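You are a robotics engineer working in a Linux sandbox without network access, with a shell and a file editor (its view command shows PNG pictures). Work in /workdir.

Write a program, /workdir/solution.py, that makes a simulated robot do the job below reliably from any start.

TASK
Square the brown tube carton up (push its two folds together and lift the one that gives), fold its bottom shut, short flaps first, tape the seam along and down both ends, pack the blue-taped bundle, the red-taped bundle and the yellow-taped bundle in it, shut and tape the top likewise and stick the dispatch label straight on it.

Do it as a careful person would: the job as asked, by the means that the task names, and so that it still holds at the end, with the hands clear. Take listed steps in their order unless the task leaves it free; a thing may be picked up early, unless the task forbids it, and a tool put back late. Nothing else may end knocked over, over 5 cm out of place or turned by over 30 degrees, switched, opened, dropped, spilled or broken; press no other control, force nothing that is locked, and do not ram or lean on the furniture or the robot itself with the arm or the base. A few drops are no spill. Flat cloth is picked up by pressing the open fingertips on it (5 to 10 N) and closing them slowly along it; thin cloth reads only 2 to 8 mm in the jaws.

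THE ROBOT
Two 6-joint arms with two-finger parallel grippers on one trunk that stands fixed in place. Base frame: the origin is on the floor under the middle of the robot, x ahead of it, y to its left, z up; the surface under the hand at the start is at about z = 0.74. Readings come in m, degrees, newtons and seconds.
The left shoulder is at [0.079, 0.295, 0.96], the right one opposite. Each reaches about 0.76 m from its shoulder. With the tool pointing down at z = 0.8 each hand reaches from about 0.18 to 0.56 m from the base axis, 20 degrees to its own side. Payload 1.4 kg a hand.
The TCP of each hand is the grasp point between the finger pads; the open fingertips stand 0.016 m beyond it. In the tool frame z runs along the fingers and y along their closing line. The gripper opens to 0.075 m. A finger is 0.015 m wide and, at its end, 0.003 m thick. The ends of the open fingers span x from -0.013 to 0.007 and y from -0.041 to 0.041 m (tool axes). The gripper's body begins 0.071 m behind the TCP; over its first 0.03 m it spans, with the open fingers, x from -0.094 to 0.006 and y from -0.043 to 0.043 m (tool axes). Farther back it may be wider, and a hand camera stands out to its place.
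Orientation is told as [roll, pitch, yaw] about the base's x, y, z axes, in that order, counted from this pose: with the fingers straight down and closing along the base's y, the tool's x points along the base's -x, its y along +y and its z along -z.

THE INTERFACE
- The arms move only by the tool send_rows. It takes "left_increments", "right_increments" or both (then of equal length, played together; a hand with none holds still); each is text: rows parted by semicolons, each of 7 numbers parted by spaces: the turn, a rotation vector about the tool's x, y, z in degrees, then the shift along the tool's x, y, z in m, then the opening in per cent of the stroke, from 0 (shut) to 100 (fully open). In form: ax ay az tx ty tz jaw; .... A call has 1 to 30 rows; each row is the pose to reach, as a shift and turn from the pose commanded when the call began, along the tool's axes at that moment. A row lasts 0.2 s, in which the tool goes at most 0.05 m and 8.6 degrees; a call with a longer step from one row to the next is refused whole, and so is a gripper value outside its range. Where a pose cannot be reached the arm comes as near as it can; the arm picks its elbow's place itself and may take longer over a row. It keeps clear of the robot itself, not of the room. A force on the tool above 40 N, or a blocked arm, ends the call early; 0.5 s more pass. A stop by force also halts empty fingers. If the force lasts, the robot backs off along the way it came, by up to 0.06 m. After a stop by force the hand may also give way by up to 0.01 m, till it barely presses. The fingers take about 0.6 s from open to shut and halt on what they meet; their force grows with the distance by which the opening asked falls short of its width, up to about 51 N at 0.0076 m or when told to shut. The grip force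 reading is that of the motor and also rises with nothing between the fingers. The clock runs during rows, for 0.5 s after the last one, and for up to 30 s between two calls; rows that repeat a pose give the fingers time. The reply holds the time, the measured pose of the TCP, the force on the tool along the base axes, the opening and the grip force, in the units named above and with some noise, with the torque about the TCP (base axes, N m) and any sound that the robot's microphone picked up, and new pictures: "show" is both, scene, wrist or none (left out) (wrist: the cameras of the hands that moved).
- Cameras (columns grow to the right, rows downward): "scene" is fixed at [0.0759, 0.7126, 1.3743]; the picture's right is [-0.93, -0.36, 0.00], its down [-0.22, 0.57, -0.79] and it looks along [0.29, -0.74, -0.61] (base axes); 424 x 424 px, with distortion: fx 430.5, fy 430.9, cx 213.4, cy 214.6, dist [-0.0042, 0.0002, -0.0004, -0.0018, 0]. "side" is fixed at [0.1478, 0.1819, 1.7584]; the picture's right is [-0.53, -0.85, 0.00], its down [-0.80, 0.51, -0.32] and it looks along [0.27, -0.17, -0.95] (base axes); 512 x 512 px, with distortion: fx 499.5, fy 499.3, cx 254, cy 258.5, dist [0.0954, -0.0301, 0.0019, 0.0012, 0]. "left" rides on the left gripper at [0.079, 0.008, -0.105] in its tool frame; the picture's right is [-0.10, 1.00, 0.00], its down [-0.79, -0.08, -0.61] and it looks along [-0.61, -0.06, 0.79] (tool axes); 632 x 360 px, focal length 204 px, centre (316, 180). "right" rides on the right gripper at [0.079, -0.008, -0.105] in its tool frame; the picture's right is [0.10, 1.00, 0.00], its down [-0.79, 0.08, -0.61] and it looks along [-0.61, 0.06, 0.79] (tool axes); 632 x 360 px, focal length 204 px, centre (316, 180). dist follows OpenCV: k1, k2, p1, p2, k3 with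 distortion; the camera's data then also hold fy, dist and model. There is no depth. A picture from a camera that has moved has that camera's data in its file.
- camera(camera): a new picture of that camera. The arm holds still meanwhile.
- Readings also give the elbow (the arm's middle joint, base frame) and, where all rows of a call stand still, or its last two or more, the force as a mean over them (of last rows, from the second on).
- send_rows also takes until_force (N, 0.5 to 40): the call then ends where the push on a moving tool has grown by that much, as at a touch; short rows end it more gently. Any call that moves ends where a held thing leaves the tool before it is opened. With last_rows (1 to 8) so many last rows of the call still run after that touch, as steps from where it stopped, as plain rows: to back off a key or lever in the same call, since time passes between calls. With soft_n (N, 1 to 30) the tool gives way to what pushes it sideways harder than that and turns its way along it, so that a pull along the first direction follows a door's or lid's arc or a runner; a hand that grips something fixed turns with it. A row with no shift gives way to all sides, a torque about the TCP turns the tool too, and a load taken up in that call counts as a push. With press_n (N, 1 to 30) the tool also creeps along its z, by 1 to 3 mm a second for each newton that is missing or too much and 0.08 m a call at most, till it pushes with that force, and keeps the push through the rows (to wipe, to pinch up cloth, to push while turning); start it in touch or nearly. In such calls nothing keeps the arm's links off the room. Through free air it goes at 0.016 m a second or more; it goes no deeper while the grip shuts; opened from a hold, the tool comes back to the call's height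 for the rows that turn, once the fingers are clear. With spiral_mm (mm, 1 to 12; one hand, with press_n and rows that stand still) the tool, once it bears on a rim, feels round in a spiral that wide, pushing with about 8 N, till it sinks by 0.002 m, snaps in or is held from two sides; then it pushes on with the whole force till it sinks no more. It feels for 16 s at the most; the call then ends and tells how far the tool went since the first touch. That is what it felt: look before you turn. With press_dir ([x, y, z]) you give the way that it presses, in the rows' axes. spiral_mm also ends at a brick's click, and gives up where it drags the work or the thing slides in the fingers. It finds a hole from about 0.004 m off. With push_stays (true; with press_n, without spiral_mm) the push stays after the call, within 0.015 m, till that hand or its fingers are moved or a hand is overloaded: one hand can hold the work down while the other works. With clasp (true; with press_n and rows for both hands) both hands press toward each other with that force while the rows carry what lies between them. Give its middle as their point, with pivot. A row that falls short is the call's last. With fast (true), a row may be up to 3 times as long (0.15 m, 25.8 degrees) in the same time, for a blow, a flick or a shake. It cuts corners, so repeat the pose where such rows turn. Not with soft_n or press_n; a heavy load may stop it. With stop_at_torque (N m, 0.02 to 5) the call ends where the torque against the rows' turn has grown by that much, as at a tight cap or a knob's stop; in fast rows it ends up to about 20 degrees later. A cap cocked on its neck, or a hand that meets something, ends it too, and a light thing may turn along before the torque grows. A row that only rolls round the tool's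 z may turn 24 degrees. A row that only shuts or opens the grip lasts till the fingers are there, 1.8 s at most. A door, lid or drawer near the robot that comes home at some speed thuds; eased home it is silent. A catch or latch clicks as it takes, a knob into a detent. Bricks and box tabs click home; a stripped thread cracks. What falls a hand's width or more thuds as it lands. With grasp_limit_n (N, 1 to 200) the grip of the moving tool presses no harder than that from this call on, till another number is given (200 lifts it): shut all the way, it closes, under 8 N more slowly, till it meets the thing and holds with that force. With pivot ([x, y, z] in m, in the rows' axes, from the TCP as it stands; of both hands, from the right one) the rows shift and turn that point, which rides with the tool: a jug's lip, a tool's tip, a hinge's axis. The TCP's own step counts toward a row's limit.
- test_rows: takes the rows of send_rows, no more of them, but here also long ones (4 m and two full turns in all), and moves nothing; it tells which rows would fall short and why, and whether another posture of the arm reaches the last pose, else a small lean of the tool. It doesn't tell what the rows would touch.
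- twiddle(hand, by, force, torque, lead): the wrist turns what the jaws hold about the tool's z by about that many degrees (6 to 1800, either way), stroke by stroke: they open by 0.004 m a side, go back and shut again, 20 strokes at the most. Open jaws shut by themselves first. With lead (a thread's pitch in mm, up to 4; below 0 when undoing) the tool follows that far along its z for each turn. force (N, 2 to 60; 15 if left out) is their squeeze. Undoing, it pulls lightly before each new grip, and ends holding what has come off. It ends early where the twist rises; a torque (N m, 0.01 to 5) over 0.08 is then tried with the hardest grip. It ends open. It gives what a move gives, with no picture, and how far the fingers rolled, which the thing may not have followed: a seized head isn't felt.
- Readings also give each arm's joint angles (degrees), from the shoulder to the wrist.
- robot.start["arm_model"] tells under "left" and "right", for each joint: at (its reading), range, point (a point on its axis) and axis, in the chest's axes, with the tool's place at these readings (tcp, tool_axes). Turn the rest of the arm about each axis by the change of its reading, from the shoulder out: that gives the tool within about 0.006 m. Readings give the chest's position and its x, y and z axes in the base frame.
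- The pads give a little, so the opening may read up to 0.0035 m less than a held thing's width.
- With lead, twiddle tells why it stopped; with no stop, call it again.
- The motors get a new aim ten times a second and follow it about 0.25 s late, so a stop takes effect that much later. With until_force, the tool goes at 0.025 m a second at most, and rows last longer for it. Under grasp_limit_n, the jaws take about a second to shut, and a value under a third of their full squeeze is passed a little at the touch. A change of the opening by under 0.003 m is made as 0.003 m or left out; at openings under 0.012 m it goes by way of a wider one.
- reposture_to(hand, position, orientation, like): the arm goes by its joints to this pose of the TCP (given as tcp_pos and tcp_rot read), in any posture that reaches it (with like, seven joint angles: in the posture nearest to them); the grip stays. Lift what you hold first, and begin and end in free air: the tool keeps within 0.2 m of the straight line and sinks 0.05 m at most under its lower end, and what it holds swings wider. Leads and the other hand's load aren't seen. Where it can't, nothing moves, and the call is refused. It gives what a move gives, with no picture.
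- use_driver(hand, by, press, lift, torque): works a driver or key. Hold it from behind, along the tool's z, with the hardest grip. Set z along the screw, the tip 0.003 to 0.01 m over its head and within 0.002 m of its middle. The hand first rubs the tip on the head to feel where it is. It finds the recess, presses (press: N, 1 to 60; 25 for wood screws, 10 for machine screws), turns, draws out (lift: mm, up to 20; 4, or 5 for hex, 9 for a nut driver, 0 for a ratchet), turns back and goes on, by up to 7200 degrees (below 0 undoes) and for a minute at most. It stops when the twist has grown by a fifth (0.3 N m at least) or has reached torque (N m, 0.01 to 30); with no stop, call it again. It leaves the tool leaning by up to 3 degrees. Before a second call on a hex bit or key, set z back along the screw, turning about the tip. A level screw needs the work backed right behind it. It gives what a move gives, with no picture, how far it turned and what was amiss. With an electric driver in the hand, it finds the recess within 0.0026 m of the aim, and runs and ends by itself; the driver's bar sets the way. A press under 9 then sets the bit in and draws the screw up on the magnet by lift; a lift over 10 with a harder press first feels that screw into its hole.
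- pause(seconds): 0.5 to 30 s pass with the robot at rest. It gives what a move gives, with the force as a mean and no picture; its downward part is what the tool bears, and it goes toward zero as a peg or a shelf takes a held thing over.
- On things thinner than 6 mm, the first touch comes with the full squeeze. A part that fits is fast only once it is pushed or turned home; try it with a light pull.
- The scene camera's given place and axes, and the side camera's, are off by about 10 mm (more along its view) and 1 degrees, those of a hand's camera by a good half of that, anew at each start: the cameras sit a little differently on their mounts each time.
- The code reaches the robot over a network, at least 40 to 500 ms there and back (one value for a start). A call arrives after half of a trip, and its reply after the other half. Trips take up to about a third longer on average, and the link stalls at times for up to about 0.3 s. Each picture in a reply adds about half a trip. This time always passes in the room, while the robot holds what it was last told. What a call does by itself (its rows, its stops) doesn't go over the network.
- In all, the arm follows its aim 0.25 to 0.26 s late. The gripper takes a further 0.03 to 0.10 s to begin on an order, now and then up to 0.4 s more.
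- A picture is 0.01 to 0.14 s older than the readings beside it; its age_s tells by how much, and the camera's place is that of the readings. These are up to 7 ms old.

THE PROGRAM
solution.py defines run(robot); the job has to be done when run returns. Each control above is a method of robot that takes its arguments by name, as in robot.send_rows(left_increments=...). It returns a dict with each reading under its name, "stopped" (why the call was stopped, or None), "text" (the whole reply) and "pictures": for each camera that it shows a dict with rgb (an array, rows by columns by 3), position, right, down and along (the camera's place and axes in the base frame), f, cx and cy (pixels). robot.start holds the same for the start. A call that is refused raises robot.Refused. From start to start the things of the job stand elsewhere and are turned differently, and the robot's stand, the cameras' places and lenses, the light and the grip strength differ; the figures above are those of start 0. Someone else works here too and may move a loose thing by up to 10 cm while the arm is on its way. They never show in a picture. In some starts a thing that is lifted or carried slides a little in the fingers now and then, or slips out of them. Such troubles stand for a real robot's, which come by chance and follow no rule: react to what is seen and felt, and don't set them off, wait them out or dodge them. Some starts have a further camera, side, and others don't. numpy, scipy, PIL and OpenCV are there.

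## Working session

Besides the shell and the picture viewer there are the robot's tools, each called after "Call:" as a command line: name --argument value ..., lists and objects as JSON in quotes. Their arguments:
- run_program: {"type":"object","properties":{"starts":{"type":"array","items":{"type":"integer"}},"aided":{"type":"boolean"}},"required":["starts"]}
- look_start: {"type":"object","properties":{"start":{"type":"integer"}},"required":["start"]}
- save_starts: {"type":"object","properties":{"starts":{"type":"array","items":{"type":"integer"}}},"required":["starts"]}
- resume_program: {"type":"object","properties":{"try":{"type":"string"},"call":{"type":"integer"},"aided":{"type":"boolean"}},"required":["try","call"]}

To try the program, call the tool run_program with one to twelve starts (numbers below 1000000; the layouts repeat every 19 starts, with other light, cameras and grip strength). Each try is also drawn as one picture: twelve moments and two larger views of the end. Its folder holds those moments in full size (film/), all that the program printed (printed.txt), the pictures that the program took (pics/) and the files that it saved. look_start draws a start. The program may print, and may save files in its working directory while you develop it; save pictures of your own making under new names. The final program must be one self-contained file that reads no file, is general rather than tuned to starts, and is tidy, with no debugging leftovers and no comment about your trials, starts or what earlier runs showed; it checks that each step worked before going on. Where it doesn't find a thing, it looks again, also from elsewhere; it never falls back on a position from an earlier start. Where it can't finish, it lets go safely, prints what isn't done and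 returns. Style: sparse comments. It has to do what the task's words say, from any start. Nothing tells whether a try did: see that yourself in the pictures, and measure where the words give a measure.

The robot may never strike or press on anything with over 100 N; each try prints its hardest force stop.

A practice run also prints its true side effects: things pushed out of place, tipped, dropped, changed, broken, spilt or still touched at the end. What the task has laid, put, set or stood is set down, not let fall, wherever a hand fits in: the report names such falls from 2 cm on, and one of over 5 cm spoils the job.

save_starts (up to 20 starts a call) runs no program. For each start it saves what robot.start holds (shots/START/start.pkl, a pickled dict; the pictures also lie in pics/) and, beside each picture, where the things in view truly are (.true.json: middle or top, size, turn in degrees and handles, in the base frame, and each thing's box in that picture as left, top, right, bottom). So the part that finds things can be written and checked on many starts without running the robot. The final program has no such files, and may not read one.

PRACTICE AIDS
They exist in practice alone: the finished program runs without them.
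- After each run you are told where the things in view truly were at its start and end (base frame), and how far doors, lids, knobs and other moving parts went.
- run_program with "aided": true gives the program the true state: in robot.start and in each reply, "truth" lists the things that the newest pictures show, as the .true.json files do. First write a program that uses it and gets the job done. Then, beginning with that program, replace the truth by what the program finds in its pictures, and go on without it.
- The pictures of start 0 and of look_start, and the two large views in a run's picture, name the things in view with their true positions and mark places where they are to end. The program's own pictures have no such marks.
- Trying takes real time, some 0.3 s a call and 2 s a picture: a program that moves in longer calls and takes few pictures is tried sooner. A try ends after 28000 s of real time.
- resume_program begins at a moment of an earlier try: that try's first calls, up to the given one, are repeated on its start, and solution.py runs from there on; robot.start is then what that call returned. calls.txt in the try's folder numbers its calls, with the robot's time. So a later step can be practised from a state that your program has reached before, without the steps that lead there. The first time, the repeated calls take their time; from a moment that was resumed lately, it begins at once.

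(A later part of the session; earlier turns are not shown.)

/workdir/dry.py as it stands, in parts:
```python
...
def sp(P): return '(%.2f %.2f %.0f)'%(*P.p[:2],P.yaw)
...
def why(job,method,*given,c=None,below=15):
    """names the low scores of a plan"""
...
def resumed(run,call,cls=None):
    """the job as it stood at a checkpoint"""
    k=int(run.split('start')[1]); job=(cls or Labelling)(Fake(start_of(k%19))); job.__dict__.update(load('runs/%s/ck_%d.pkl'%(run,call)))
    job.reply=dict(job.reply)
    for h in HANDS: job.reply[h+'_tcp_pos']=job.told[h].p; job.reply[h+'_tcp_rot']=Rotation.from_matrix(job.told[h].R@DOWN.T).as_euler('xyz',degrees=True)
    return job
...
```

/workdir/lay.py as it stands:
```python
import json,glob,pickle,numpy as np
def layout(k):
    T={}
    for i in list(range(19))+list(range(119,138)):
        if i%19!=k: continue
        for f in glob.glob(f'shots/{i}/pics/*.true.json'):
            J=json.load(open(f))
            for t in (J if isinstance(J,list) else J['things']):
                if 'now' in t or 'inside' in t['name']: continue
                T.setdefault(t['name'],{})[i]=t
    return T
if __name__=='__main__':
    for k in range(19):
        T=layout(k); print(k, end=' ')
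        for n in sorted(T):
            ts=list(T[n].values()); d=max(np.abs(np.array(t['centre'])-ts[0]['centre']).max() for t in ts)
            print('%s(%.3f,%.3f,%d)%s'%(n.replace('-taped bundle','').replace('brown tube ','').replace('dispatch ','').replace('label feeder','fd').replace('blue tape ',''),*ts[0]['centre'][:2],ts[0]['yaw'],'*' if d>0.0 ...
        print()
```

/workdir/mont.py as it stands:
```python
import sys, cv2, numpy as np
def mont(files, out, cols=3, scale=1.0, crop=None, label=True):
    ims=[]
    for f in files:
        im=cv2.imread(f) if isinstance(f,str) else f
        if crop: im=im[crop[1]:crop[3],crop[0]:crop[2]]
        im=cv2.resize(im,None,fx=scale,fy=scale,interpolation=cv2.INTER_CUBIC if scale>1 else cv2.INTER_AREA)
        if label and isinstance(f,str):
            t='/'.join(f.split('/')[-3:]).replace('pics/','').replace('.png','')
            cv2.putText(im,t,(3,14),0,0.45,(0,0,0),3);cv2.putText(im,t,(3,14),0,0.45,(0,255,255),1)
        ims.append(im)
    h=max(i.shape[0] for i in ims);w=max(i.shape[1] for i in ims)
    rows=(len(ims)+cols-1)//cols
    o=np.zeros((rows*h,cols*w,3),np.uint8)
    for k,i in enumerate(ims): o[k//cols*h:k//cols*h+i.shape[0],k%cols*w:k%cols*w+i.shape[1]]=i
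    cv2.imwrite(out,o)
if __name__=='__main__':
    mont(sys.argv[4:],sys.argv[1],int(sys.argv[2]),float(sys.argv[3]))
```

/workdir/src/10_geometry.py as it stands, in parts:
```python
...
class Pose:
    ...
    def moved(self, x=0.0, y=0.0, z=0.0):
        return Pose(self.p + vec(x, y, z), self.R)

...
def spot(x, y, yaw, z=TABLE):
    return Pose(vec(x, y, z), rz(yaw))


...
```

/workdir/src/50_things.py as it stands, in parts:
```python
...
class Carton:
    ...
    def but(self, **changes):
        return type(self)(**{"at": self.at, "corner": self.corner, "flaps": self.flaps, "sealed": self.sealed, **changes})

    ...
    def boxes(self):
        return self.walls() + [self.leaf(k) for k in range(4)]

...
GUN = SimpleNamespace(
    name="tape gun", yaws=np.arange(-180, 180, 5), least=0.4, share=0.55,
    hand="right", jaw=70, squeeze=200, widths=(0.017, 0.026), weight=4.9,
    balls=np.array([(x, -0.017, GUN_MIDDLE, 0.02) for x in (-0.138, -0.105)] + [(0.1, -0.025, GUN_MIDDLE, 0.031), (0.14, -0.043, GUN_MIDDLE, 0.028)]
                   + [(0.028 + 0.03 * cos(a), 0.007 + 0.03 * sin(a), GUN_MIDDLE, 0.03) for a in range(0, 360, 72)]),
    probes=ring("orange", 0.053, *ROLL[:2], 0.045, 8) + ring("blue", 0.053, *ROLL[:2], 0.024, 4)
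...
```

View /workdir/runs/123_start10/film.png

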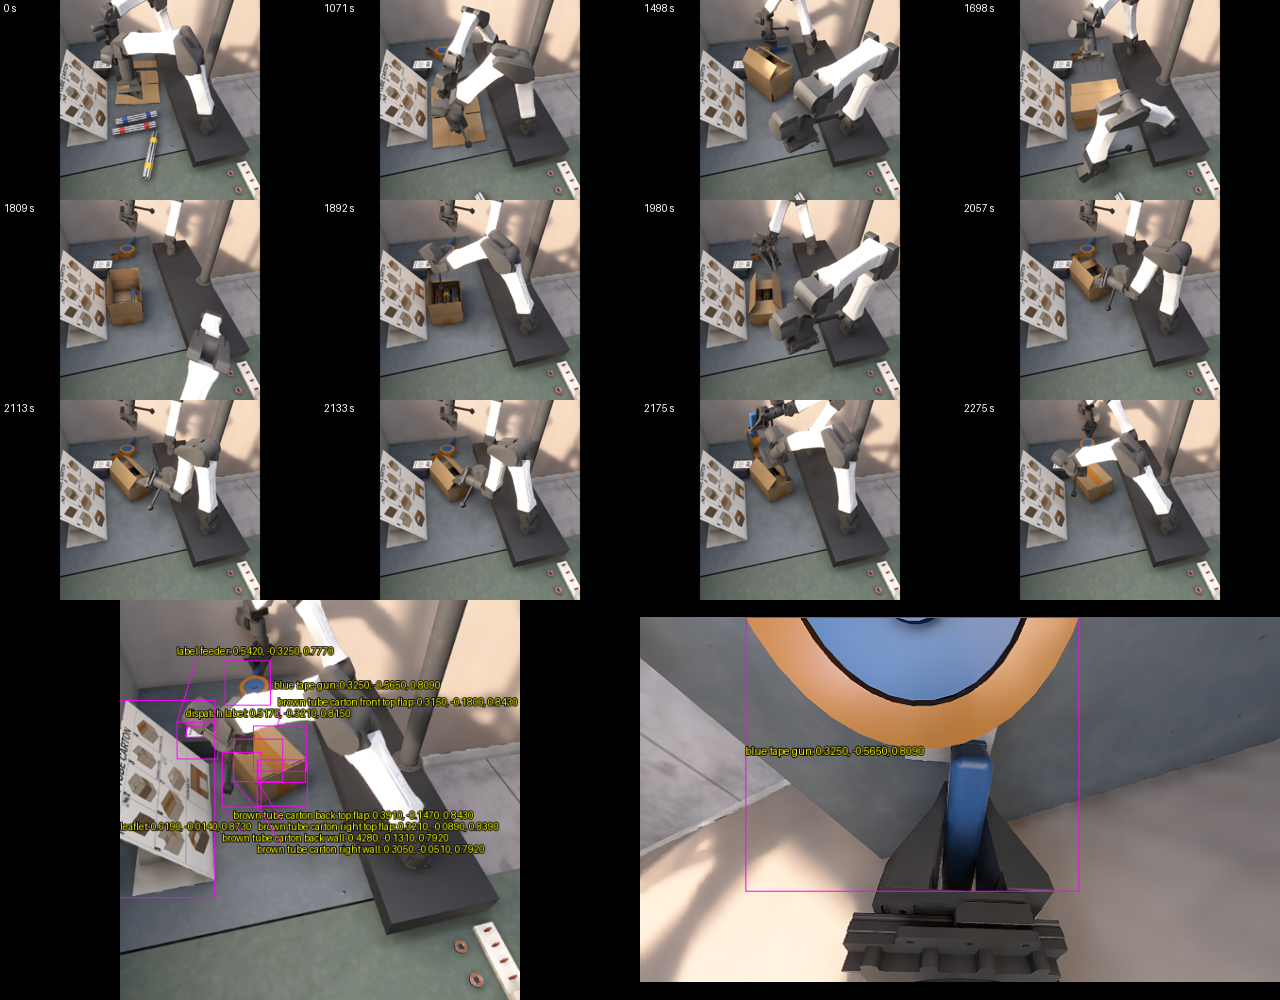

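```bash
cd /workdir && for s in 0 2 3 9 11 13 17; do echo "== $s"; for n in $(grep " SQUARE " runs/123_start$s/log.txt | awk '{print $1}'); do grep -B22 " $n SQUARE " runs/123_start$s/log.txt | grep -m1 "L\[.*R\[" | sed 's/  */ /g; s/\[ /[/g' | cut -c1-100;  ./rg 123_start$s $((n+9)) $((n+20)) 125 "plan\|OPEN\|==\|STAND\|spot" | grep -v "^ [0-9]* [LR]\[[^[]*\[[^[]*$" | head -7; done; done 2>&1 | head -c 7000
```

```text
== 0
 172 L[482 165 733.6] f[-0.2 -0. -1.2] w0.0 R[425 -105 765.2] f[3.1 4.5 -6.6] w30.7 
 200 L[336 324 737.7] f[-0.1 -4.4 -1.7] w0.0 R[313 -62 838.7] f[1.1 9.5 -2.] w0.0 car(317 209 758 -92) lw14
 202 L[337 337 771.7] f[0.2 0.5 1.4] w0.0 R[319 -118 778.3] f[0.1 -0.5 1.1] w0.0 car(318 207 742 -91) lw2
 202 TROUBLE in square: the tube has stayed flat
 202 FREE_HANDS t=335
 210 locate None L(0.332 0.203 -93.0) c3 f[3 13 8 -10] share [0.88, 0.35, 0.39, 0.89, 0.88] n 725 true(0.318 0.207 0.742 -91.
 210 SLIDE (0.332 0.191 -94.5) t=342
 362 L[484 168 733.6] f[0.1 -0.2 1.1] w0.0 R[435 -102 765.1] f[1.3 1.3 -5. ] w30.7 
 396 L[337 323 737.6] f[-0.1 -4.7 -2.3] w0.0 R[324 -45 845.6] f[0.4 5.7 -0.5] w0.0 car(320 208 742 -91) lw38
 397 L[337 325 737.5] f[0.2 -4.4 -2.8] w0.0 R[334 155 892.8] f[0.3 0.1 -4.6] w0.0 lw120
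== 2
 148 L[488 134 734.1] f[-0.1 -0.3 -2.9] w0.0 R[467 -211 750.6] f[0.1 1.1 -4. ] w29.8 rt-0
 173 L[326 218 736.8] f[0.6 -4.6 -2.] w0.0 R[362 -137 848.3] f[-0.1 4. -1.] w0.0 car(336 91 742 -86) lw46
 174 L[326 219 736.6] f[1.3 -4.2 -2.1] w0.0 R[344 35 871.6] f[0. 1. -0.6] w0.0 lw117
 182 inspect True L(0.341 0.110 -85.3) c83 f[-2 -1 -2 0] share [0.72] n 425 true(0.333 0.105 0.742 -86.0)
== 3
 114 L[337 87 740.1] f[2.1 -0.1 -6.7] w0.0 R[462 -173 738.8] f[-0.2 -0.4 -0.2] w29.9 gun(772 -74 769
 143 L[444 281 741.8] f[1.5 -4.3 -4.4] w0.0 R[535 -60 849.6] f[-1.7 3.7 -0.8] w0.0 car(485 162 742 -76) lw46
 144 L[444 283 742.2] f[1.1 -2.4 -2.7] w0.0 R[496 85 861.7] f[-0.4 5. -1.9] w0.0 car(487 165 767 -75) lw109
 <147 heard: thud
 209 L[341 84 740.0] f[2.3 -0.1 -7.3] w0.0 R[450 -179 742.2] f[-0. 0.3 -1.3] w29.9 car(496 124 749 -
 234 L[458 252 742.2] f[1.5 -4. -4.2] w0.0 R[531 -79 850.5] f[-1.4 1.1 0.1] w0.0 car(495 131 742 -77) lw53
 235 L[458 253 742.5] f[1.4 -2.2 -2.9] w0.0 R[496 76 868.3] f[0.5 2.1 -1.9] w0.0 lw120
 243 inspect True L(0.477 0.180 -77.7) c80 f[1 1 2 3] share [0.88] n 658 true(0.486 0.178 0.742 -78.0)
== 9
 132 L[488 131 732.7] f[-0.2 -0.3 -2.6] w0.0 R[456 -208 752.9] f[0.3 0.6 -3.4] w29.8 
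 157 L[318 224 734.5] f[0.6 -3.8 -0.2] w0.0 R[348 -130 848.4] f[-0.2 2.7 0.9] w0.0 car(341 107 742 -86) lw46
 158 L[318 224 734.9] f[1.2 -2.6 -0.5] w0.0 R[335 40 870.5] f[-0. 1.2 -1.1] w0.0 car(338 105 743 -87) lw118
 166 inspect True L(0.332 0.123 -88.5) c84 f[-3 -1 2 -2] share [0.71] n 406 true(0.338 0.120 0.742 -88.0)
== 11
 157 L[328 54 744.6] f[3.3 -0.4 -9.7] w0.0 R[389 -220 741.1] f[0.2 0.4 -0.9] w30.1 
 188 L[482 217 747.6] f[-0.4 0.9 1.1] w0.0 R[493 -205 746.3] f[-0.5 -0.3 1.6] w0.0 
 190 L[480 214 745.3] f[1.1 -4.4 -5.6] w0.0 R[492 -140 850.8] f[0.1 5.3 -1.9] w0.0 car(488 81 743 -89) lw47
 191 L[480 217 745.4] f[0.8 -1.8 -2.8] w0.0 R[484 31 870.8] f[0.1 2.1 -1.5] w0.0 lw118
 199 inspect True L(0.470 0.112 -92.5) c85 f[11 -4 -6 -8] share [0.73] n 562 true(0.472 0.100 0.742 -94.0)
== 13
 134 L[490 136 734.9] f[-0.2 -0.4 -3.3] w0.0 R[473 -191 752.7] f[1. 1. -3.6] w29.9 rt-0
 160 L[319 237 738.5] f[0.6 -4. -2.8] w0.0 R[355 -121 850.0] f[-0.4 4.5 -0.5] w0.0 car(338 109 742 -86) lw46
 161 L[317 238 738.0] f[1.3 -3.5 -2.] w0.0 R[336 55 871.7] f[0.1 1.3 -1.5] w0.0 lw119
 169 inspect True L(0.334 0.129 -84.8) c85 f[-2 -3 0 -3] share [0.75] n 423 true(0.338 0.126 0.742 -86.0)
== 17
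 171 L[320 82 737.6] f[1.4 -0.2 -4.8] w0.0 R[358 -198 750.0] f[0.5 1.1 -3.3] w29.8 
 200 L[484 237 736.5] f[-0.1 -3.8 -2.] w0.0 R[463 -119 851.1] f[-0.2 4.5 -0.4] w0.0 car(478 115 742 -94) lw47
 201 L[484 238 737.1] f[0.7 -1.5 -1.] w0.0 R[473 56 869.3] f[-0.3 0.7 -0.3] w0.0 car(475 116 744 -95) lw119
 209 inspect True L(0.478 0.145 -99.7) c84 f[-5 -1 0 -14] share [0.81] n 614 true(0.473 0.147 0.742 -99.0)
```

```bash
cd /workdir && ./rg 123_start0 105 330 125 "plan \|  *[LR]\[\|OPEN_UP\|inspect True" | head -c 2500; echo; ./rg 123_start3 255 330 170 "  *[LR]\[\|inspect True\|plan hauling" | head -c 2000; echo; ./rg 123_start11 600 660 150 "OPEN_UP" | head -c 3000
```

```text
 110 check blue bundle True (0.280 0.558 111.6) true(0.262 0.560 0.758 23.0)
 110 == square_up
 110 spot (0.333 0.187 -94.5) 4 11.3s
 110 SLIDE (0.333 0.187 -94.5) t=168
 125 spot (0.333 0.190 -94.5) 5 10.4s
 125 SLIDE (0.333 0.190 -94.5) t=205
 138 spot (0.331 0.192 -93.8) 4 10.0s
 138 SLIDE (0.331 0.192 -93.8) t=227
 151 spot (0.333 0.190 -94.6) 4 11.1s
 151 SLIDE (0.333 0.190 -94.6) t=250
 164 CRACK t=273
 190 SQUARE t=309
 202 TROUBLE in square: the tube has stayed flat
 202 FREE_HANDS t=335
 210 locate None L(0.332 0.203 -93.0) c3 f[3 13 8 -10] share [0.88, 0.35, 0.39, 0.89, 0.88] n 725 true(0.318 0.207 0.742 -91.
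 210 spot (0.332 0.191 -94.5) 5 11.3s
 210 SLIDE (0.332 0.191 -94.5) t=342
 223 spot (0.334 0.188 -94.5) 4 11.3s
 223 CRACK t=370
 <244 stopped in row 7 (right hand): the held thing left the tool
 244 TROUBLE in move: a move was cut short (stopped in row 7 (right hand): the hel
 244 FREE_HANDS t=415
 259 locate None L(0.318 0.234 -93.5) c4 f[9 10 6 -3] share [0.31, 0.67, 0.68, 0.68, 0.68, 0.68, 0.68, 0.68] n 951 true(0.306
 259 spot (0.333 0.190 -93.9) 3 10.6s
 259 SLIDE (0.333 0.190 -93.9) t=436
 273 spot (0.334 0.191 -94.7) 4 11.3s
 273 CRACK t=479
 301 spot (0.368 0.140 -90.0) 12 7.1s
 301 SLIDE (0.368 0.140 -90.0) t=529
 315 spot (0.334 0.189 -94.7) 4 11.9s
 315 SLIDE (0.334 0.189 -94.7) t=554
 328 spot (0.335 0.185 -94.8) 3 12.0s
 328 SLIDE (0.335 0.185 -94.8) t=579

 260 locate None L(0.513 0.217 -104.2) c69 f[1 2 1 -10] share [0.11, 0.1, 0.1, 0.71, 0.71, 0.7, 0.71, 0.7] n 520 true(0.523 0.215 0.742 -105.0)
 260 plan grasping 47 [facing=0.907 lean=24.6 along=-0.0299 bend=15.1] 0.1s
 260 spot (0.397 0.136 116.6) 4 11.9s
 260 STAND right (0.397 0.136 116.6) t=532
 260 plan standing 4 [facing=0.836 lean=59.2 along=0.000905 bend=15 last=71.2] 1.4s
 275 == close
 275 taped False 
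 275 plan creasing 25 [swing=9.11 lean=71.8 along=-0.0092] 0.2s
 275 CREASE 2 t=583
 275 plan creasing 25 [swing=9.11 lean=71.8 along=-0.0092] 0.2s
 286 taped False 
 286 plan creasing 26 [swing=-2.65 lean=71.4 along=0.00218] 0.2s
 286 CREASE 0 t=606
 286 plan creasing 26 [swing=-2.65 lean=71.4 along=0.00218] 0.2s
 298 taped False 
 298 plan trapping 13 [lean=81.6 along=0.0924 swing=-0.381 last=73.2] 0.4s
 298 TRAP t=631
 298 plan trapping 13 [lean=81.6 along=0.0924 swing=-0.381 last=73.2] 0.4s
 318 taped False 
 318 plan rolling 17 [lean=78.7 along=0.084 last=66.2] 0.1s
 318 plan rolling -2 [lean=85.6 along=0.0705 last=64.6] 0.1s
 318 plan rolling 17 [lean=78.7 along=0.084 last=66.2] 0.1s
 318 ROLL_IN 1 left t=668
 318 plan rolling 17 [lean=78.7 along=0.084 last=66.2] 0.1s

 602 inspect True C(0.453 -0.013 144.8) c89 f[90 89 90 84] share [0.78] n 429 true(0.406 -0.089 0.871 -36.0)
 602 taped True 
 602 taped True 
 602 == turn_over
 602 plan toppling -71 [swing=50 left_lean=61.6 camera=-0.741 right_lean=55] 0.3s
 602 plan grasping 58 [facing=-0.543 lean=9.74 along=-0.000126 bend=14.9] 0.1s
 602 spot (0.456 0.091 -178.1) -0 7.2s
 602 SHIFT (0.456 0.091 -178.1) t=990
 602 plan shifting -0 [along=0.00222 swing=21.5 left_lean=50.3 right_lean=54.8] 0.3s
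 604 R[582 -236 805.1] f[-0.7 -0.3 2.7] w67.9 
 609 inspect True C(0.453 -0.015 143.9) c89 f[90 89 90 84] share [0.61] n 448 true(0.406 -0.089 0.871 -36.0)
 610 L[506 57 896.3] f[0.2 -0.4 -0.4] w0.0 R[394 -86 892.8] f[-0.2 -0.3 0.2] w67.9 
 611 L[453 176 898.2] f[-0.1 -2.3 0.6] w0.0 R[454 3 894.3] f[0. 4.1 -0.4] w67.9 car(503 -4 871 0)
 612 L[451 207 895.5] f[-0.4 0.2 0.9] w0.0 R[457 -25 896.5] f[-0.5 -0.9 0.9] w67.9 
 616 inspect False C(0.456 0.091 -178.1) c89 f[90 89 90 84] share [0.23] n 189 true(0.503 -0.004 0.871 0.0)
 622 locate None C(0.502 0.090 -178.9) c89 f[91 89 91 88] share [0.93, 0.06] n 38 true(0.503 -0.004 0.871 0.0)
 622 plan toppling -27 [swing=47.6 left_lean=62.1 camera=-0.646 right_lean=68] 0.4s
 622 plan grasping 58 [facing=-1 lean=9.74 along=-0.000132 bend=15] 0.1s
 622 spot (0.448 0.097 -177.4) 25 7.3s
 622 SHIFT (0.448 0.097 -177.4) t=1032
 622 plan shifting 30 [along=0 swing=10 left_lean=50 right_lean=55] 0.3s
 628 inspect True C(0.503 0.088 -179.9) c91 f[90 89 91 88] share [0.81] n 647 true(0.503 -0.004 0.871 0.0)
 629 L[501 178 896.9] f[0.2 -0.2 -0.4] w0.0 R[505 -1 896.4] f[0.4 0.7 -0.7] w67.9 
 630 L[444 183 897.0] f[0.1 -2.6 0.1] w0.0 R[451 10 895.9] f[-0.1 3.1 -0.] w67.9 car(505 3 871 0)
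 631 L[440 213 896.1] f[0.3 -0.2 -0.1] w0.0 R[455 -19 897.4] f[-0.1 -0.3 0.5] w67.9 
 635 inspect False C(0.448 0.097 -177.4) c91 f[90 89 91 88] share [0.22] n 176 true(0.505 0.003 0.871 0.0)
 641 locate None C(0.503 0.095 -178.5) c89 f[91 89 91 90] share [0.95, 0.95] n 671 true(0.505 0.003 0.871 0.0)
 641 plan toppling -35 [swing=45.7 left_lean=62.9 camera=-0.43 right_lean=68] 0.3s
 641 plan grasping 58 [facing=-0.873 lean=9.76 along=0.000512 bend=15] 0.1s
 641 spot (0.454 0.091 -178.2) 23 7.5s
 641 SHIFT (0.454 0.091 -178.2) t=1067
 641 plan shifting 30 [along=0 swing=10 left_lean=50 right_lean=55] 0.3s
 647 inspect True C(0.505 0.096 -178.2) c90 f[91 89 91 90] share [0.8] n 641 true(0.505 0.003 0.871 0.0)
 648 L[502 184 898.7] f[0.3 -0.1 -0.6] w0.0 R[507 7 895.1] f[-0.1 -0.2 -0.1] w67.9 
 649 L[452 176 897.2] f[0.2 -3.3 -0.6] w0.0 R[455 4 894.8] f[0. 3. 0.3] w67.9 car(505 -3 871 0)
 650 L[449 206 896.0] f[-0.2 0.4 1.] w0.0 R[457 -26 897.1] f[-0.5 -1. 1.3] w67.9 
 654 inspect False C(0.454 0.091 -178.2) c90 f[91 89 91 90] share [0.24] n 197 true(0.505 -0.003 0.871 0.0)
 660 locate None C(0.502 0.089 -178.9) c89 f[91 87 91 91] share [0.91, 0.91] n 602 true(0.505 -0.003 0.871 0.0)
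 660 plan toppling -28 [swing=47.1 left_lean=62.1 camera=-0.556 right_lean=68] 
```

```bash
cd /workdir && ./rg 123_start0 164 201 150 "OPEN_UP" | head -c 3200;  ./rg 123_start0 229 246 130 "OPEN_UP" | head -c 1800; cat > t5.py <<'E'
from dry import *
import dry; dry.PARAMS=1
job=resumed('123_start0',164); c=job.carton
for u in ((job.squaring,c),(job.cracking,c),(job.grasping,c.but(corner=88),'right')): print(why(job,*u))
print({k:sp(v) for k,v in job.at.items()})
E
./py t5.py; grep -o "leaflet middle[^;]*\|feeder middle[^;]*" runs/123_start0/*.txt | head -3
```

```text
 164 inspect True L(0.334 0.189 -92.8) c4 f[-6 8 5 -3] share [0.81] n 599 true(0.323 0.196 0.742 -91.0)
 164 plan squaring 3 [left_tilt=10.9 left_camera=-0.303 right_tilt=10.1 right_camera=0.96 lean=19.3] 0.5s
 164 plan cracking -1 [end=0.328 pin_at=0.00815 pin_turn=-35.8 pin_tilt=8.7 camera=0.204 swing=-30 lean=44.8] 0.6s
 164 plan grasping 28 [facing=0.842 lean=53.8 along=-0.0179 bend=15.6] 0.1s
 164 CRACK t=273
 164 plan cracking -1 [end=0.328 pin_at=0.00815 pin_turn=-35.8 pin_tilt=8.7 camera=0.204 swing=-30 lean=44.8] 0.7s
 166 R[323 85 802.5] f[-0.1 -0. 0.8] w29.9 
 171 inspect True L(0.336 0.187 -93.1) c3 f[-5 8 6 -4] share [0.83] n 461 true(0.323 0.196 0.742 -91.0)
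 172 L[482 165 733.6] f[-0.2 -0. -1.2] w0.0 R[425 -105 765.2] f[3.1 4.5 -6.6] w30.7 
 173 L[484 167 740.7] f[0.1 0.1 0.6] w0.0 R[425 -104 769.3] f[0.8 0.4 -0.2] w30.2 
 174 L[483 166 739.2] f[-0.2 0.2 -1.8] w0.0 
 175 L[472 166 736.8] f[0.6 -0.3 4.1] w0.0 
 176 L[475 167 739.5] f[-0. 0. 0.3] w0.0 
 177 L[469 166 739.2] f[0.2 -0.3 1.9] w0.0 
 178 L[467 167 740.7] f[-0.2 -0.2 0.8] w0.0 car(319 195 742 -91)
 179 L[466 168 739.7] f[-0.4 -0. -0.4] w0.0 
 180 L[466 168 736.1] f[-0.4 0. -3.] w0.0 
 181 L[466 168 735.4] f[-0.7 0.1 -10.7] w0.0 
 182 R[426 -93 767.0] f[0.4 1.2 -1.1] w29.9 
 183 R[424 -80 766.9] f[0.8 1.1 -0.8] w29.9 
 184 R[424 -41 849.7] f[0. -0.1 -0.4] w29.9 
 185 L[490 166 795.7] f[0.4 -0.1 0.9] w0.0 
 186 R[427 -104 801.4] f[-0.2 -1.1 0.6] w29.9 
 190 inspect True L(0.335 0.189 -91.9) c1 f[-5 6 6 -2] share [0.77] n 482 true(0.318 0.195 0.742 -90.0)
 190 plan squaring 1 [left_tilt=8.23 left_camera=-0.976 right_tilt=11.6 right_camera=0.184 lean=18.5] 0.5s
 190 SQUARE t=309
 190 plan squaring 1 [left_tilt=8.23 left_camera=-0.976 right_tilt=11.6 right_camera=0.184 lean=18.5] 0.5s
 192 R[428 -105 802.5] f[-0.5 -1.1 0.9] w0.0 
 197 inspect True L(0.332 0.190 -92.4) c2 f[-5 5 8 -4] share [0.9] n 564 true(0.318 0.195 0.742 -90.0)
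 198 L[337 318 747.9] f[0.1 -0.8 -1.7] w0.0 R[319 -102 745.9] f[0.5 1. -3.] w0.0 
 199 L[337 324 736.6] f[0. -0.6 -4.4] w0.0 
 200 L[336 324 737.7] f[-0.1 -4.4 -1.7] w0.0 R[313 -62 838.7] f[1.1 9.5 -2.] w0.0 car(317 209 758 -92) lw14
 231 inspect True L(0.338 0.196 -95.0) c1 f[3 11 7 -6] share [0.86] n 512 true(0.324 0.201 0.742 -93.0)
 232 L[486 168 733.9] f[-0.4 0.5 -5.] w0.0 R[417 -99 751.1] f[1.9 2.4 -4.9] w29.9 
 233 L[484 169 740.7] f[0.2 0.1 0.9] w0.0 R[418 -98 753.5] f[1.2 1.4 -1.4] w29.9 
 234 L[479 170 740.4] f[0.1 -0. -1.8] w0.0 
 235 L[473 170 739.7] f[-0. -0.1 -0.3] w0.0 
 236 L[468 170 739.8] f[-0.2 -0.1 0.3] w0.0 car(321 201 742 -93)
 237 L[468 169 736.0] f[-0.4 0.1 -4.] w0.0 
 238 L[468 169 735.2] f[-0.7 0.1 -11.8] w0.0 
 239 R[419 -85 752.7] f[0.5 1.3 -1.7] w29.9 
 240 R[421 -80 752.3] f[1.9 5.6 -5.5] w29.9 
 241 R[422 -80 752.6] f[1.5 4.8 -4.4] w29.9 
 242 R[422 -80 752.3] f[1.9 5.4 -4.3] w30.2 
 243 R[407 -56 802.2] f[-0.1 1.9 4.6] w31.0 car(316 209 748 -96) ft-3 lt4 lw20
 <244 stopped in row 7 (right hand): the held thing left the tool
 244 L[481 170 750.6] f[0. 0. 0.] w0.0 car(319 222 755 -95) ft-1 lt1 lw10
 244 TROUBLE in move: a move was cut short (stopped in row 7 (right hand): the hel
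 244 FREE_HANDS t=415
 246 L[483 170 770.3] f[0.2 -0.2 2.5] w0.0 
squaring 3 [left_tilt=10.9 left_camera=-0.303 right_tilt=10.1 right_camera=0.96 lean=19.3] 2:L.17-blue0@0=5 2:L.23-yellow0@0=6 2:L.23-red0@0=10 3:Rreach@0=11
cracking -1 [end=0.328 pin_at=0.00815 pin_turn=-35.8 pin_tilt=8.7 camera=0.204 swing=-30 lean=44.8] 1:R.5-label0@0=-1 2:L.16-touch1@1=-1 1:L.23-leaflet0@0=5 2:L.23-leaflet0@0=5
grasping 28 [facing=0.842 lean=53.8 along=-0.0179 bend=15.6] 
{'carton': '(0.35 -0.06 -102)', 'tape gun': '(0.34 -0.45 3)', 'blue bundle': '(0.28 0.56 112)', 'red bundle': '(0.34 0.62 112)', 'yellow bundle': '(0.41 0.68 -69)', 'label': '(0.52 -0.25 1)', 'leaflet': '(0.57 0.07 -3)'}
```

```bash
cd /workdir && ./rg 123_start3 360 420 170 "  *[LR]\[\|inspect True\|plan hauling" | head -c 1500; grep -m1 "tape gun (" runs/123_start3/log.txt | cut -c1-330; grep -o "^ *[0-9]* .*gun([^)]*)" runs/123_start3/log.txt | grep -o "^ *[0-9]*\|gun([^)]*)" | tr '\n' ' '; echo; ./rg 123_start11 330 550 150 "  *[LR]\[\|inspect True\|plan haul\|plan tap\|plan flat\|taped\|plan roll" | head -c 2500; ./rg 123_start0 700 900 250 "  *[LR]\[\|inspect True\|plan \|taped\|check\|spot" | head -c 2500
```

```text
 366 taped False 
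 366 plan taping 20 [lean=6.64 astride_at=0.0601 astride_swing=-0.244 astride_lean=45.3 aside_at=0.00905 aside_swing=30.7 aside_lean=45] 1.2s
 366 plan flattening 37 [along=0.00903 left_swing=25.6 right_swing=12.3 left_lean=51.3 right_lean=49.7] 0.3s
 366 TAPE t=755
 366 plan taping 20 [lean=6.64 astride_at=0.0601 astride_swing=-0.244 astride_lean=45.3 aside_at=0.00905 aside_swing=30.7 aside_lean=45] 1.1s
 366 plan wielding -255 [lean=6.64] 0.0s
 366 spot (0.565 -0.117 73.7) -19 6.5s
 366 TURN_GUN (0.565 -0.117 73.7) t=755
 366 plan turning -19 [along=-0.102 lean=50] 0.2s
 366 TROUBLE in stand_by: there is no room for the arms
 366 FREE_HANDS t=755
 374 locate None C(0.517 0.059 159.2) c90 f[86 49 84 47] share [0.87, 0.42, 0.47, 0.49, 0.68, 0.87, 0.78] n 669 true(0.495 -0.020 0.871 -21.0)
 374 taped False 
 374 plan taping 20 [lean=5.51 astride_at=0.0613 astride_swing=-2.74 astride_lean=44.4 aside_at=0.0097 aside_swing=32.3 aside_lean=45.6] 1.1s
 374 plan flattening 36 [along=0.0123 left_swing=25.2 right_swing=14 left_lean=51.5 right_lean=48.9] 0.3s
 374 TAPE t=776
 374 plan taping 20 [lean=5.51 astride_at=0.0613 astride_swing=-2.74 astride_lean=44.4 aside_at=0.0097 aside_swing=32.3 aside_lean=45.6] 1.2s
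 374 plan wielding -249 [lean=5.51] 0.0s
 374 spot (0.569 -0.118 72.7) -16 7.3s
 374 TURN_GUN (0.569 -0.118 72.7) t=776
 374 plan turning -17 [along=-0.104 lean=50] 0.2s
 374 TROUBLE in stand_by: there is no room for the arms
 374 FREE_HANDS t=776
 382 locatcarton (0.473 0.208 -42.0)  tape gun (0.766 -0.067 50.1)  blue bundle (0.367 0.348 47.5)  red bundle (0.313 0.437 52.7)  yellow bundle (0.225 0.526 59.5)  label (0.749 0.220 45.0)  leaflet (0.521 0.476 42.9)
 114 gun(772 -74 769 50) 
 332 check tape gun True (0.741 -0.089 50.7) true(0.737 -0.110 0.769 50.0)
 384 TROUBLE in check: the tape gun is nowhere to be seen
 384 FREE_HANDS t=638
 392 locate None C(0.454 -0.012 145.3) c90 f[82 48 85 49] share [0.93, 0.48, 0.51, 0.53, 0.72, 0.92, 0.8] n 644 true(0.406 -0.091 0.871 -36.0)
 392 TAPE t=647
 392 plan wielding 5 [lean=-0.211] 0.0s
 392 spot (0.592 -0.174 66.9) 4 7.4s
 392 TURN_GUN (0.592 -0.174 66.9) t=647
 392 plan turning 4 [along=-0.0631 lean=15.4] 0.2s
 437 TROUBLE in check: the tape gun is nowhere to be seen
 437 FREE_HANDS t=717
 445 locate None C(0.454 -0.013 145.4) c90 f[82 48 82 46] share [0.95, 0.48, 0.49, 0.53, 0.76, 0.94, 0.83] n 679 true(0.406 -0.091 0.871 -36.0)
 445 TAPE t=727
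 445 plan wielding -0 [lean=1.88] 0.0s
 445 spot (0.591 -0.174 67.0) 4 7.0s
 445 TURN_GUN (0.591 -0.174 67.0) t=727
 445 plan turning 4 [along=-0.0631 lean=15.3] 0.2s
 490 TROUBLE in check: the tape gun is nowhere to be seen
 490 FREE_HANDS t=792
 498 locate None C(0.454 -0.013 145.3) c90 f[82 49 82 47] share [0.94, 0.49, 0.5, 0.53, 0.79, 0.94, 0.84] n 687 true(0.406 -0.091 0.871 -36.0)
 498 TAPE t=802
 498 plan wielding 3 [lean=1.24] 0.0s
 498 spot (0.591 -0.173 67.3) 4 7.7s
 498 TURN_GUN (0.591 -0.173 67.3) t=802
 498 plan turning 4 [along=-0.063 lean=15.2] 0.2s
 511 check tape gun False (0.594 -0.170 68.0) true(0.589 -0.186 0.769 64.0)
 511 plan turning 4 [along=-0.0631 lean=15.8] 0.2s
 516 check tape gun True (0.594 -0.170 68.0) true(0.589 -0.186 0.769 64.0)
 536 check tape gun False (0.589 -0.171 69.9) true(0.584 -0.188 0.769 65.0)
 536 plan wielding 3 [lean=1.24] 0.0s
 541 check tape gun True (0.592 -0.172 66.6) true(0.584 -0.188 0.769 65.0)
 548 grip tape gun [0.1 -0.4 -1.2 0.2 -0.3 0.3] share 0.57 n 192 est [0.593 -0.172 0.798] true(0.583 -0.188 0.796 65.0) tilt 0
 548 LAY_TAPE 1.2351822252711682 t=884
 708 fits [([2.0, 2.0, -2.0], 0.58, 55), ([-2.0, 11.0, -2.0], 0.62, 59), ([-5.0, 24.0, 1.0], 0.45, 43), ([1.0, -3.0, -9.0], 0.73, 61), ([-4.0, -2.0, 9.0], 0.38, 42)]
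 708 FREE_HANDS t=1276
 725 locate None C(0.379 0.030 87.7) c90 f[3 4 0 4] share [0.87, 0.86, 0.77, 0.72, 0.54, 0.51, 0.5] n 382 true(0.289 0.037 0.792 90.0)
 725 PUT_IN red bundle 1 t=1297
 737 grip red bundle [-1.4 0.2 2.7 -0. 0.7 -0.] share 0.66 n 67 est [0.348 0.621 0.782] true(0.327 0.624 0.785 23.0) tilt 1
 745 grip red bundle [-0.1 -0.5 0.3 0.1 0.4 -0.] share 0.54 n 58 est [0.377 0.007 0.994] true(0.365 0.013 0.995 180.0) tilt 20
 749 SLID red bundle [-14. 18. 9.] w38.0 -> [6. -4. 10.] w46.1
 751 shows_inside True 
 751 PUT_IN yellow bundle 2 t=1344
 763 grip yellow bundle [0.1 -1.1 0.9 0.1 1.6 -0.4] share 0.60 n 53 est [0.413 0.679 0.783] true(0.391 0.684 0.787 23.0) tilt 0
 771 grip yellow bundle [0.1 -1.3 0.4 0.2 0.4 -0.4] share 0.56 n 59 est [0.374 0.008 0.998] true(0.361 0.014 0.999 -1.0) tilt 20
 775 SLID yellow bundle [12. -19. 7.] w38.3 -> [6. -9. 9.] w46.1
 777 shows_inside True 
 777 == close
 777 CREASE 2 t=1381
 788 CREASE 0 t=1396
 800 TRAP t=1418
 820 ROLL_IN 1 right t=1453
 837 HAUL 3 left (0.409 -0.053 146.5) t=1481
 867 FLATTEN t=1529
 881 TAPE t=1554
 894 grip tape gun [0.6 0.7 -5.5 0.3 -2.1 0.5] share 0.86 n 303 est [0.299 -0.42 0.799] true(0.305 -0.415 0.796 68.0) tilt 1
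 894 LAY_TAPE -3.043575667725376 t=1576
```

```bash
cd /workdir && ./rg 123_start11 326 345 150 "plan" | head -c 1500; ls runs/123_start11/pics | grep png | awk -F_ '$1>=395 && $1<=420' | tr '\n' ' '; cat > t5.py <<'E'
from dry import *
import dry; dry.PARAMS=1
job=resumed('123_start3',366); at=job.at[GUN.name]
print(why(job,job.turning,at,at)); print(why(job,job.turning,at,at.moved(-0.06,-0.02)));print(why(job,job.turning,at,spot(0.565,-0.117,73)))
print(job.offset, [ (b.pose.p,b.pose.yaw) for b in job.boxes['walls']])
E
./py t5.py; sed -n '330,350p' runs/123_start11/calls.txt | tr '\n' ';'
```

```text
 328 check tape gun False (0.741 -0.089 50.7) true(0.737 -0.110 0.769 50.0)
 332 check tape gun True (0.741 -0.089 50.7) true(0.737 -0.110 0.769 50.0)
 333 R[706 -162 764.6] f[0.9 0.6 -1.1] w52.1 
 334 R[705 -159 754.1] f[0.6 0.5 -0.7] w52.1 
 335 R[705 -159 752.4] f[-0.1 0.1 -0.1] w21.7 
 336 R[582 -251 755.2] f[-1.3 -0.9 1.5] w21.7 gun(590 -186 769 64)
 337 R[581 -249 754.3] f[-0.8 -0.5 1.1] w21.7 
 338 R[581 -251 755.0] f[-1.6 -1.2 2.6] w21.7 
 339 R[581 -251 753.8] f[-0. 0.2 0.3] w21.7 
 340 R[581 -251 754.0] f[0. 0.1 0.1] w52.7 
 341 R[581 -251 815.8] f[0.1 -0. 0.2] w52.7 
395_scene.png 396_side.png 398_right.png 399_scene.png 400_side.png 402_left.png 403_scene.png 404_side.png 406_right.png 407_scene.png 408_side.png 412_left.png 414_right.png 415_scene.png 416_side.png 419_right.png 420_scene.png turning 11 [along=-0.127 lean=50] 1:Rreach@0=7 1:R.20-table@1=10
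turning 11 [along=-0.127 lean=50] 1:Rreach@0=7 1:R.20-table@1=10
turning -19 [along=-0.102 lean=50] 1:Rreach@0=-19 4:support@0=-3 1:R.20-table@2=10
{'left': array([-0.01 , -0.203,  0.121,  1.417,  0.465,  3.438]), 'right': array([ 0.749, -0.185, -0.339,  1.737, -2.228, -0.51 ])} [(array([1.229, 0.846, 0.74 ]), np.float64(46.452754538602)), (array([ 1.384, -0.456,  0.74 ]), np.float64(-43.54724546139801))]
330 578.5 s camera;331 578.8 s camera;332 579.1 s camera;333 580.8 s send_rows;334 581.9 s send_rows;335 583.4 s send_rows;336 587.7 s send_rows;337 588.9 s send_rows;338 590.0 s send_rows;339 591.1 s send_rows;340 592.2 s send_rows;341 593.7 s send_rows;342 593.9 s camera;343 594.2 s camera;344 594.6 s camera;345 599.3 s send_rows;346 599.5 s camera;347 599.8 s camera;348 600.0 s camera;349 606.1 s send_rows;350 606.3 s camera;
```

```bash
cd /workdir && cd runs/123_start11/pics && F=$(ls *.png | awk -F_ '$1>=342 && $1<=353'); echo $F; cd /workdir; python3 mont.py v/m.png 4 0.75 $(for f in $F; do echo runs/123_start11/pics/$f; done | head -8); sed -n 1,95p src/40_sight.py
```

```text
342_side.png 346_right.png 347_scene.png 348_side.png 350_right.png 351_scene.png 352_side.png


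# ---------------------------------------------------------------- sight

CARD_COLOUR = vec(166, 136, 98)
TINTS = {
    "card": lambda r, g, b, s: np.minimum((r - b) / s - 0.055, 0.33 - (r - b) / s) / 0.06,
    "white": lambda r, g, b, s: np.minimum((b - 125) / 50, (0.09 - np.abs(r - b) / s) / 0.03),
    "orange": lambda r, g, b, s: np.minimum((r - b) / s - 0.22, (r - g) / s - 0.085) / 0.05,
    "red": lambda r, g, b, s: np.minimum((r - g) / s - 0.1, (r - g - 2.5 * (g - b)) / s - 0.02) / 0.05,
    "yellow": lambda r, g, b, s: np.minimum((g - b - 1.3 * (r - g)) / s - 0.025, (r - b) / s - 0.065) / 0.03,
    "green": lambda r, g, b, s: np.minimum((g - r) / s - 0.006, (g - b) / s + 0.004) / 0.016,
    "blue": lambda r, g, b, s: ((b - r) / s - 0.13) / 0.08,
}


def slab(pose, low, high):
    return pose @ np.array([(x, y, z) for x in (low[0], high[0]) for y in (low[1], high[1]) for z in (low[2], high[2])])


def drum(pose, radius, low, high, sides=20):
    turns = np.arange(sides) * 360 / sides
    return pose @ np.vstack([vec(radius * cos(turns), radius * sin(turns), z) for z in (low, high)])


def gripper_solids(width):
    """The gripper as its own camera sees it, in tool axes."""
    finger = np.array([(0.007, -0.002, 0.017), (-0.01, -0.002, 0.017), (0.007, 0.004, 0.017), (0.006, 0.013, -0.02),
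                       (0.006, -0.002, -0.07), (0.006, 0.024, -0.058), (0.006, 0.02, -0.072), (-0.055, -0.002, -0.052)])
    return [(finger + vec(0, width / 2, 0)) * vec(1, side, 1) for side in (1, -1)] + [
        slab(Pose(), (-0.09, -0.046, -0.12), (0.007, 0.046, -0.063))]


def pick(image, spots, outside=0.0):
    spots = np.float32(spots)
    return cv2.remap(image, spots[..., 0], spots[..., 1], cv2.INTER_LINEAR, borderValue=outside)


class View:
    """A picture, the place of its camera, and what hides things in it."""

    def __init__(self, camera, picture, readings, widths):
        self.camera, self.raw, self.readings, self.widths = camera, picture["rgb"], readings, widths
        u, _, v = np.linalg.svd(np.column_stack([picture["right"], picture["down"], picture["along"]]))
        self.pose = self.given = Pose(picture["position"], u @ v)
        self.mount = readings[camera].inv() @ self.given if camera in HANDS else None
        self.focal = vec(picture["f"], picture.get("fy", picture["f"]))
        self.centre = vec(picture["cx"], picture["cy"]) - 0.5
        self.dist = picture.get("dist")
        self.size = self.raw.shape[:2]

    def develop(self, gain, balls, boxes, solids):
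        self.rgb, self.tints = np.float32(self.raw * gain), {}
        rows, columns = np.mgrid[1.5:self.size[0]:4, 1.5:self.size[1]:4]
        rays = unit(vec((columns - self.centre[0]) / self.focal[0], (rows - self.centre[1]) / self.focal[1], 1)) @ self.pose.R.T
        offsets = balls[:, :3] - self.pose.p
        along = rays @ offsets.T
        front = np.where((along > 0) & (norm(offsets) ** 2 - along ** 2 < balls[:, 3] ** 2), along, 9).min(-1)
        for box in boxes:
            front = np.minimum(front, box.hit(self.pose.p, rays))
        front[self.paint(solids, 4) > 0] = 0
        self.front = cv2.erode(np.float32(front), np.ones((3, 3), np.uint8))

    def project(self, points, pose=None):
        pose = pose or self.pose
        local = (points - pose.p) @ pose.R
        xy = local[..., :2] / np.maximum(local[..., 2:], 0.005)
        if self.dist is not None:
            k1, k2, p1, p2, k3 = self.dist
            x, y = xy[..., 0], xy[..., 1]
            r = np.minimum(x * x + y * y, 0.7)
            grow = 1 + r * (k1 + r * (k2 + r * k3))
            xy = vec(x * grow + 2 * p1 * x * y + p2 * (r + 2 * x * x), y * grow + p1 * (r + 2 * y * y) + 2 * p2 * x * y)
        return xy * self.focal + self.centre

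    def depth(self, points):
        return (points - self.pose.p) @ self.pose.R[:, 2]

    def sees(self, points):
        spots = self.project(points)
        inside = ((spots > 3) & (spots < vec(*self.size[::-1]) - 4)).all(-1) & (self.depth(points) > 0.02)
        cells = np.where(inside[..., None], spots // 4, 0).astype(int)
        return inside & (norm(points - self.pose.p) < self.front[cells[..., 1], cells[..., 0]] + 0.01)

    def paint(self, solids, shrink=1):
        mask = np.zeros([math.ceil((n - (shrink - 1) / 2) / shrink) for n in self.size], np.uint8)
        for solid in solids:
            depth = self.depth(solid) - 0.01
            if (depth < 0).any():
                cuts = [a + (b - a) * da / (da - db) for a, da in zip(solid, depth) for b, db in zip(solid, depth) if da > 0 > db]
                solid = np.array([*solid[depth > 0], *cuts])
            if len(solid):
                spots = (self.project(solid) + 0.5) / shrink - 0.5
                cv2.fillConvexPoly(mask, cv2.convexHull(np.int32(spots * 16)), 1, shift=4)
        return mask
```

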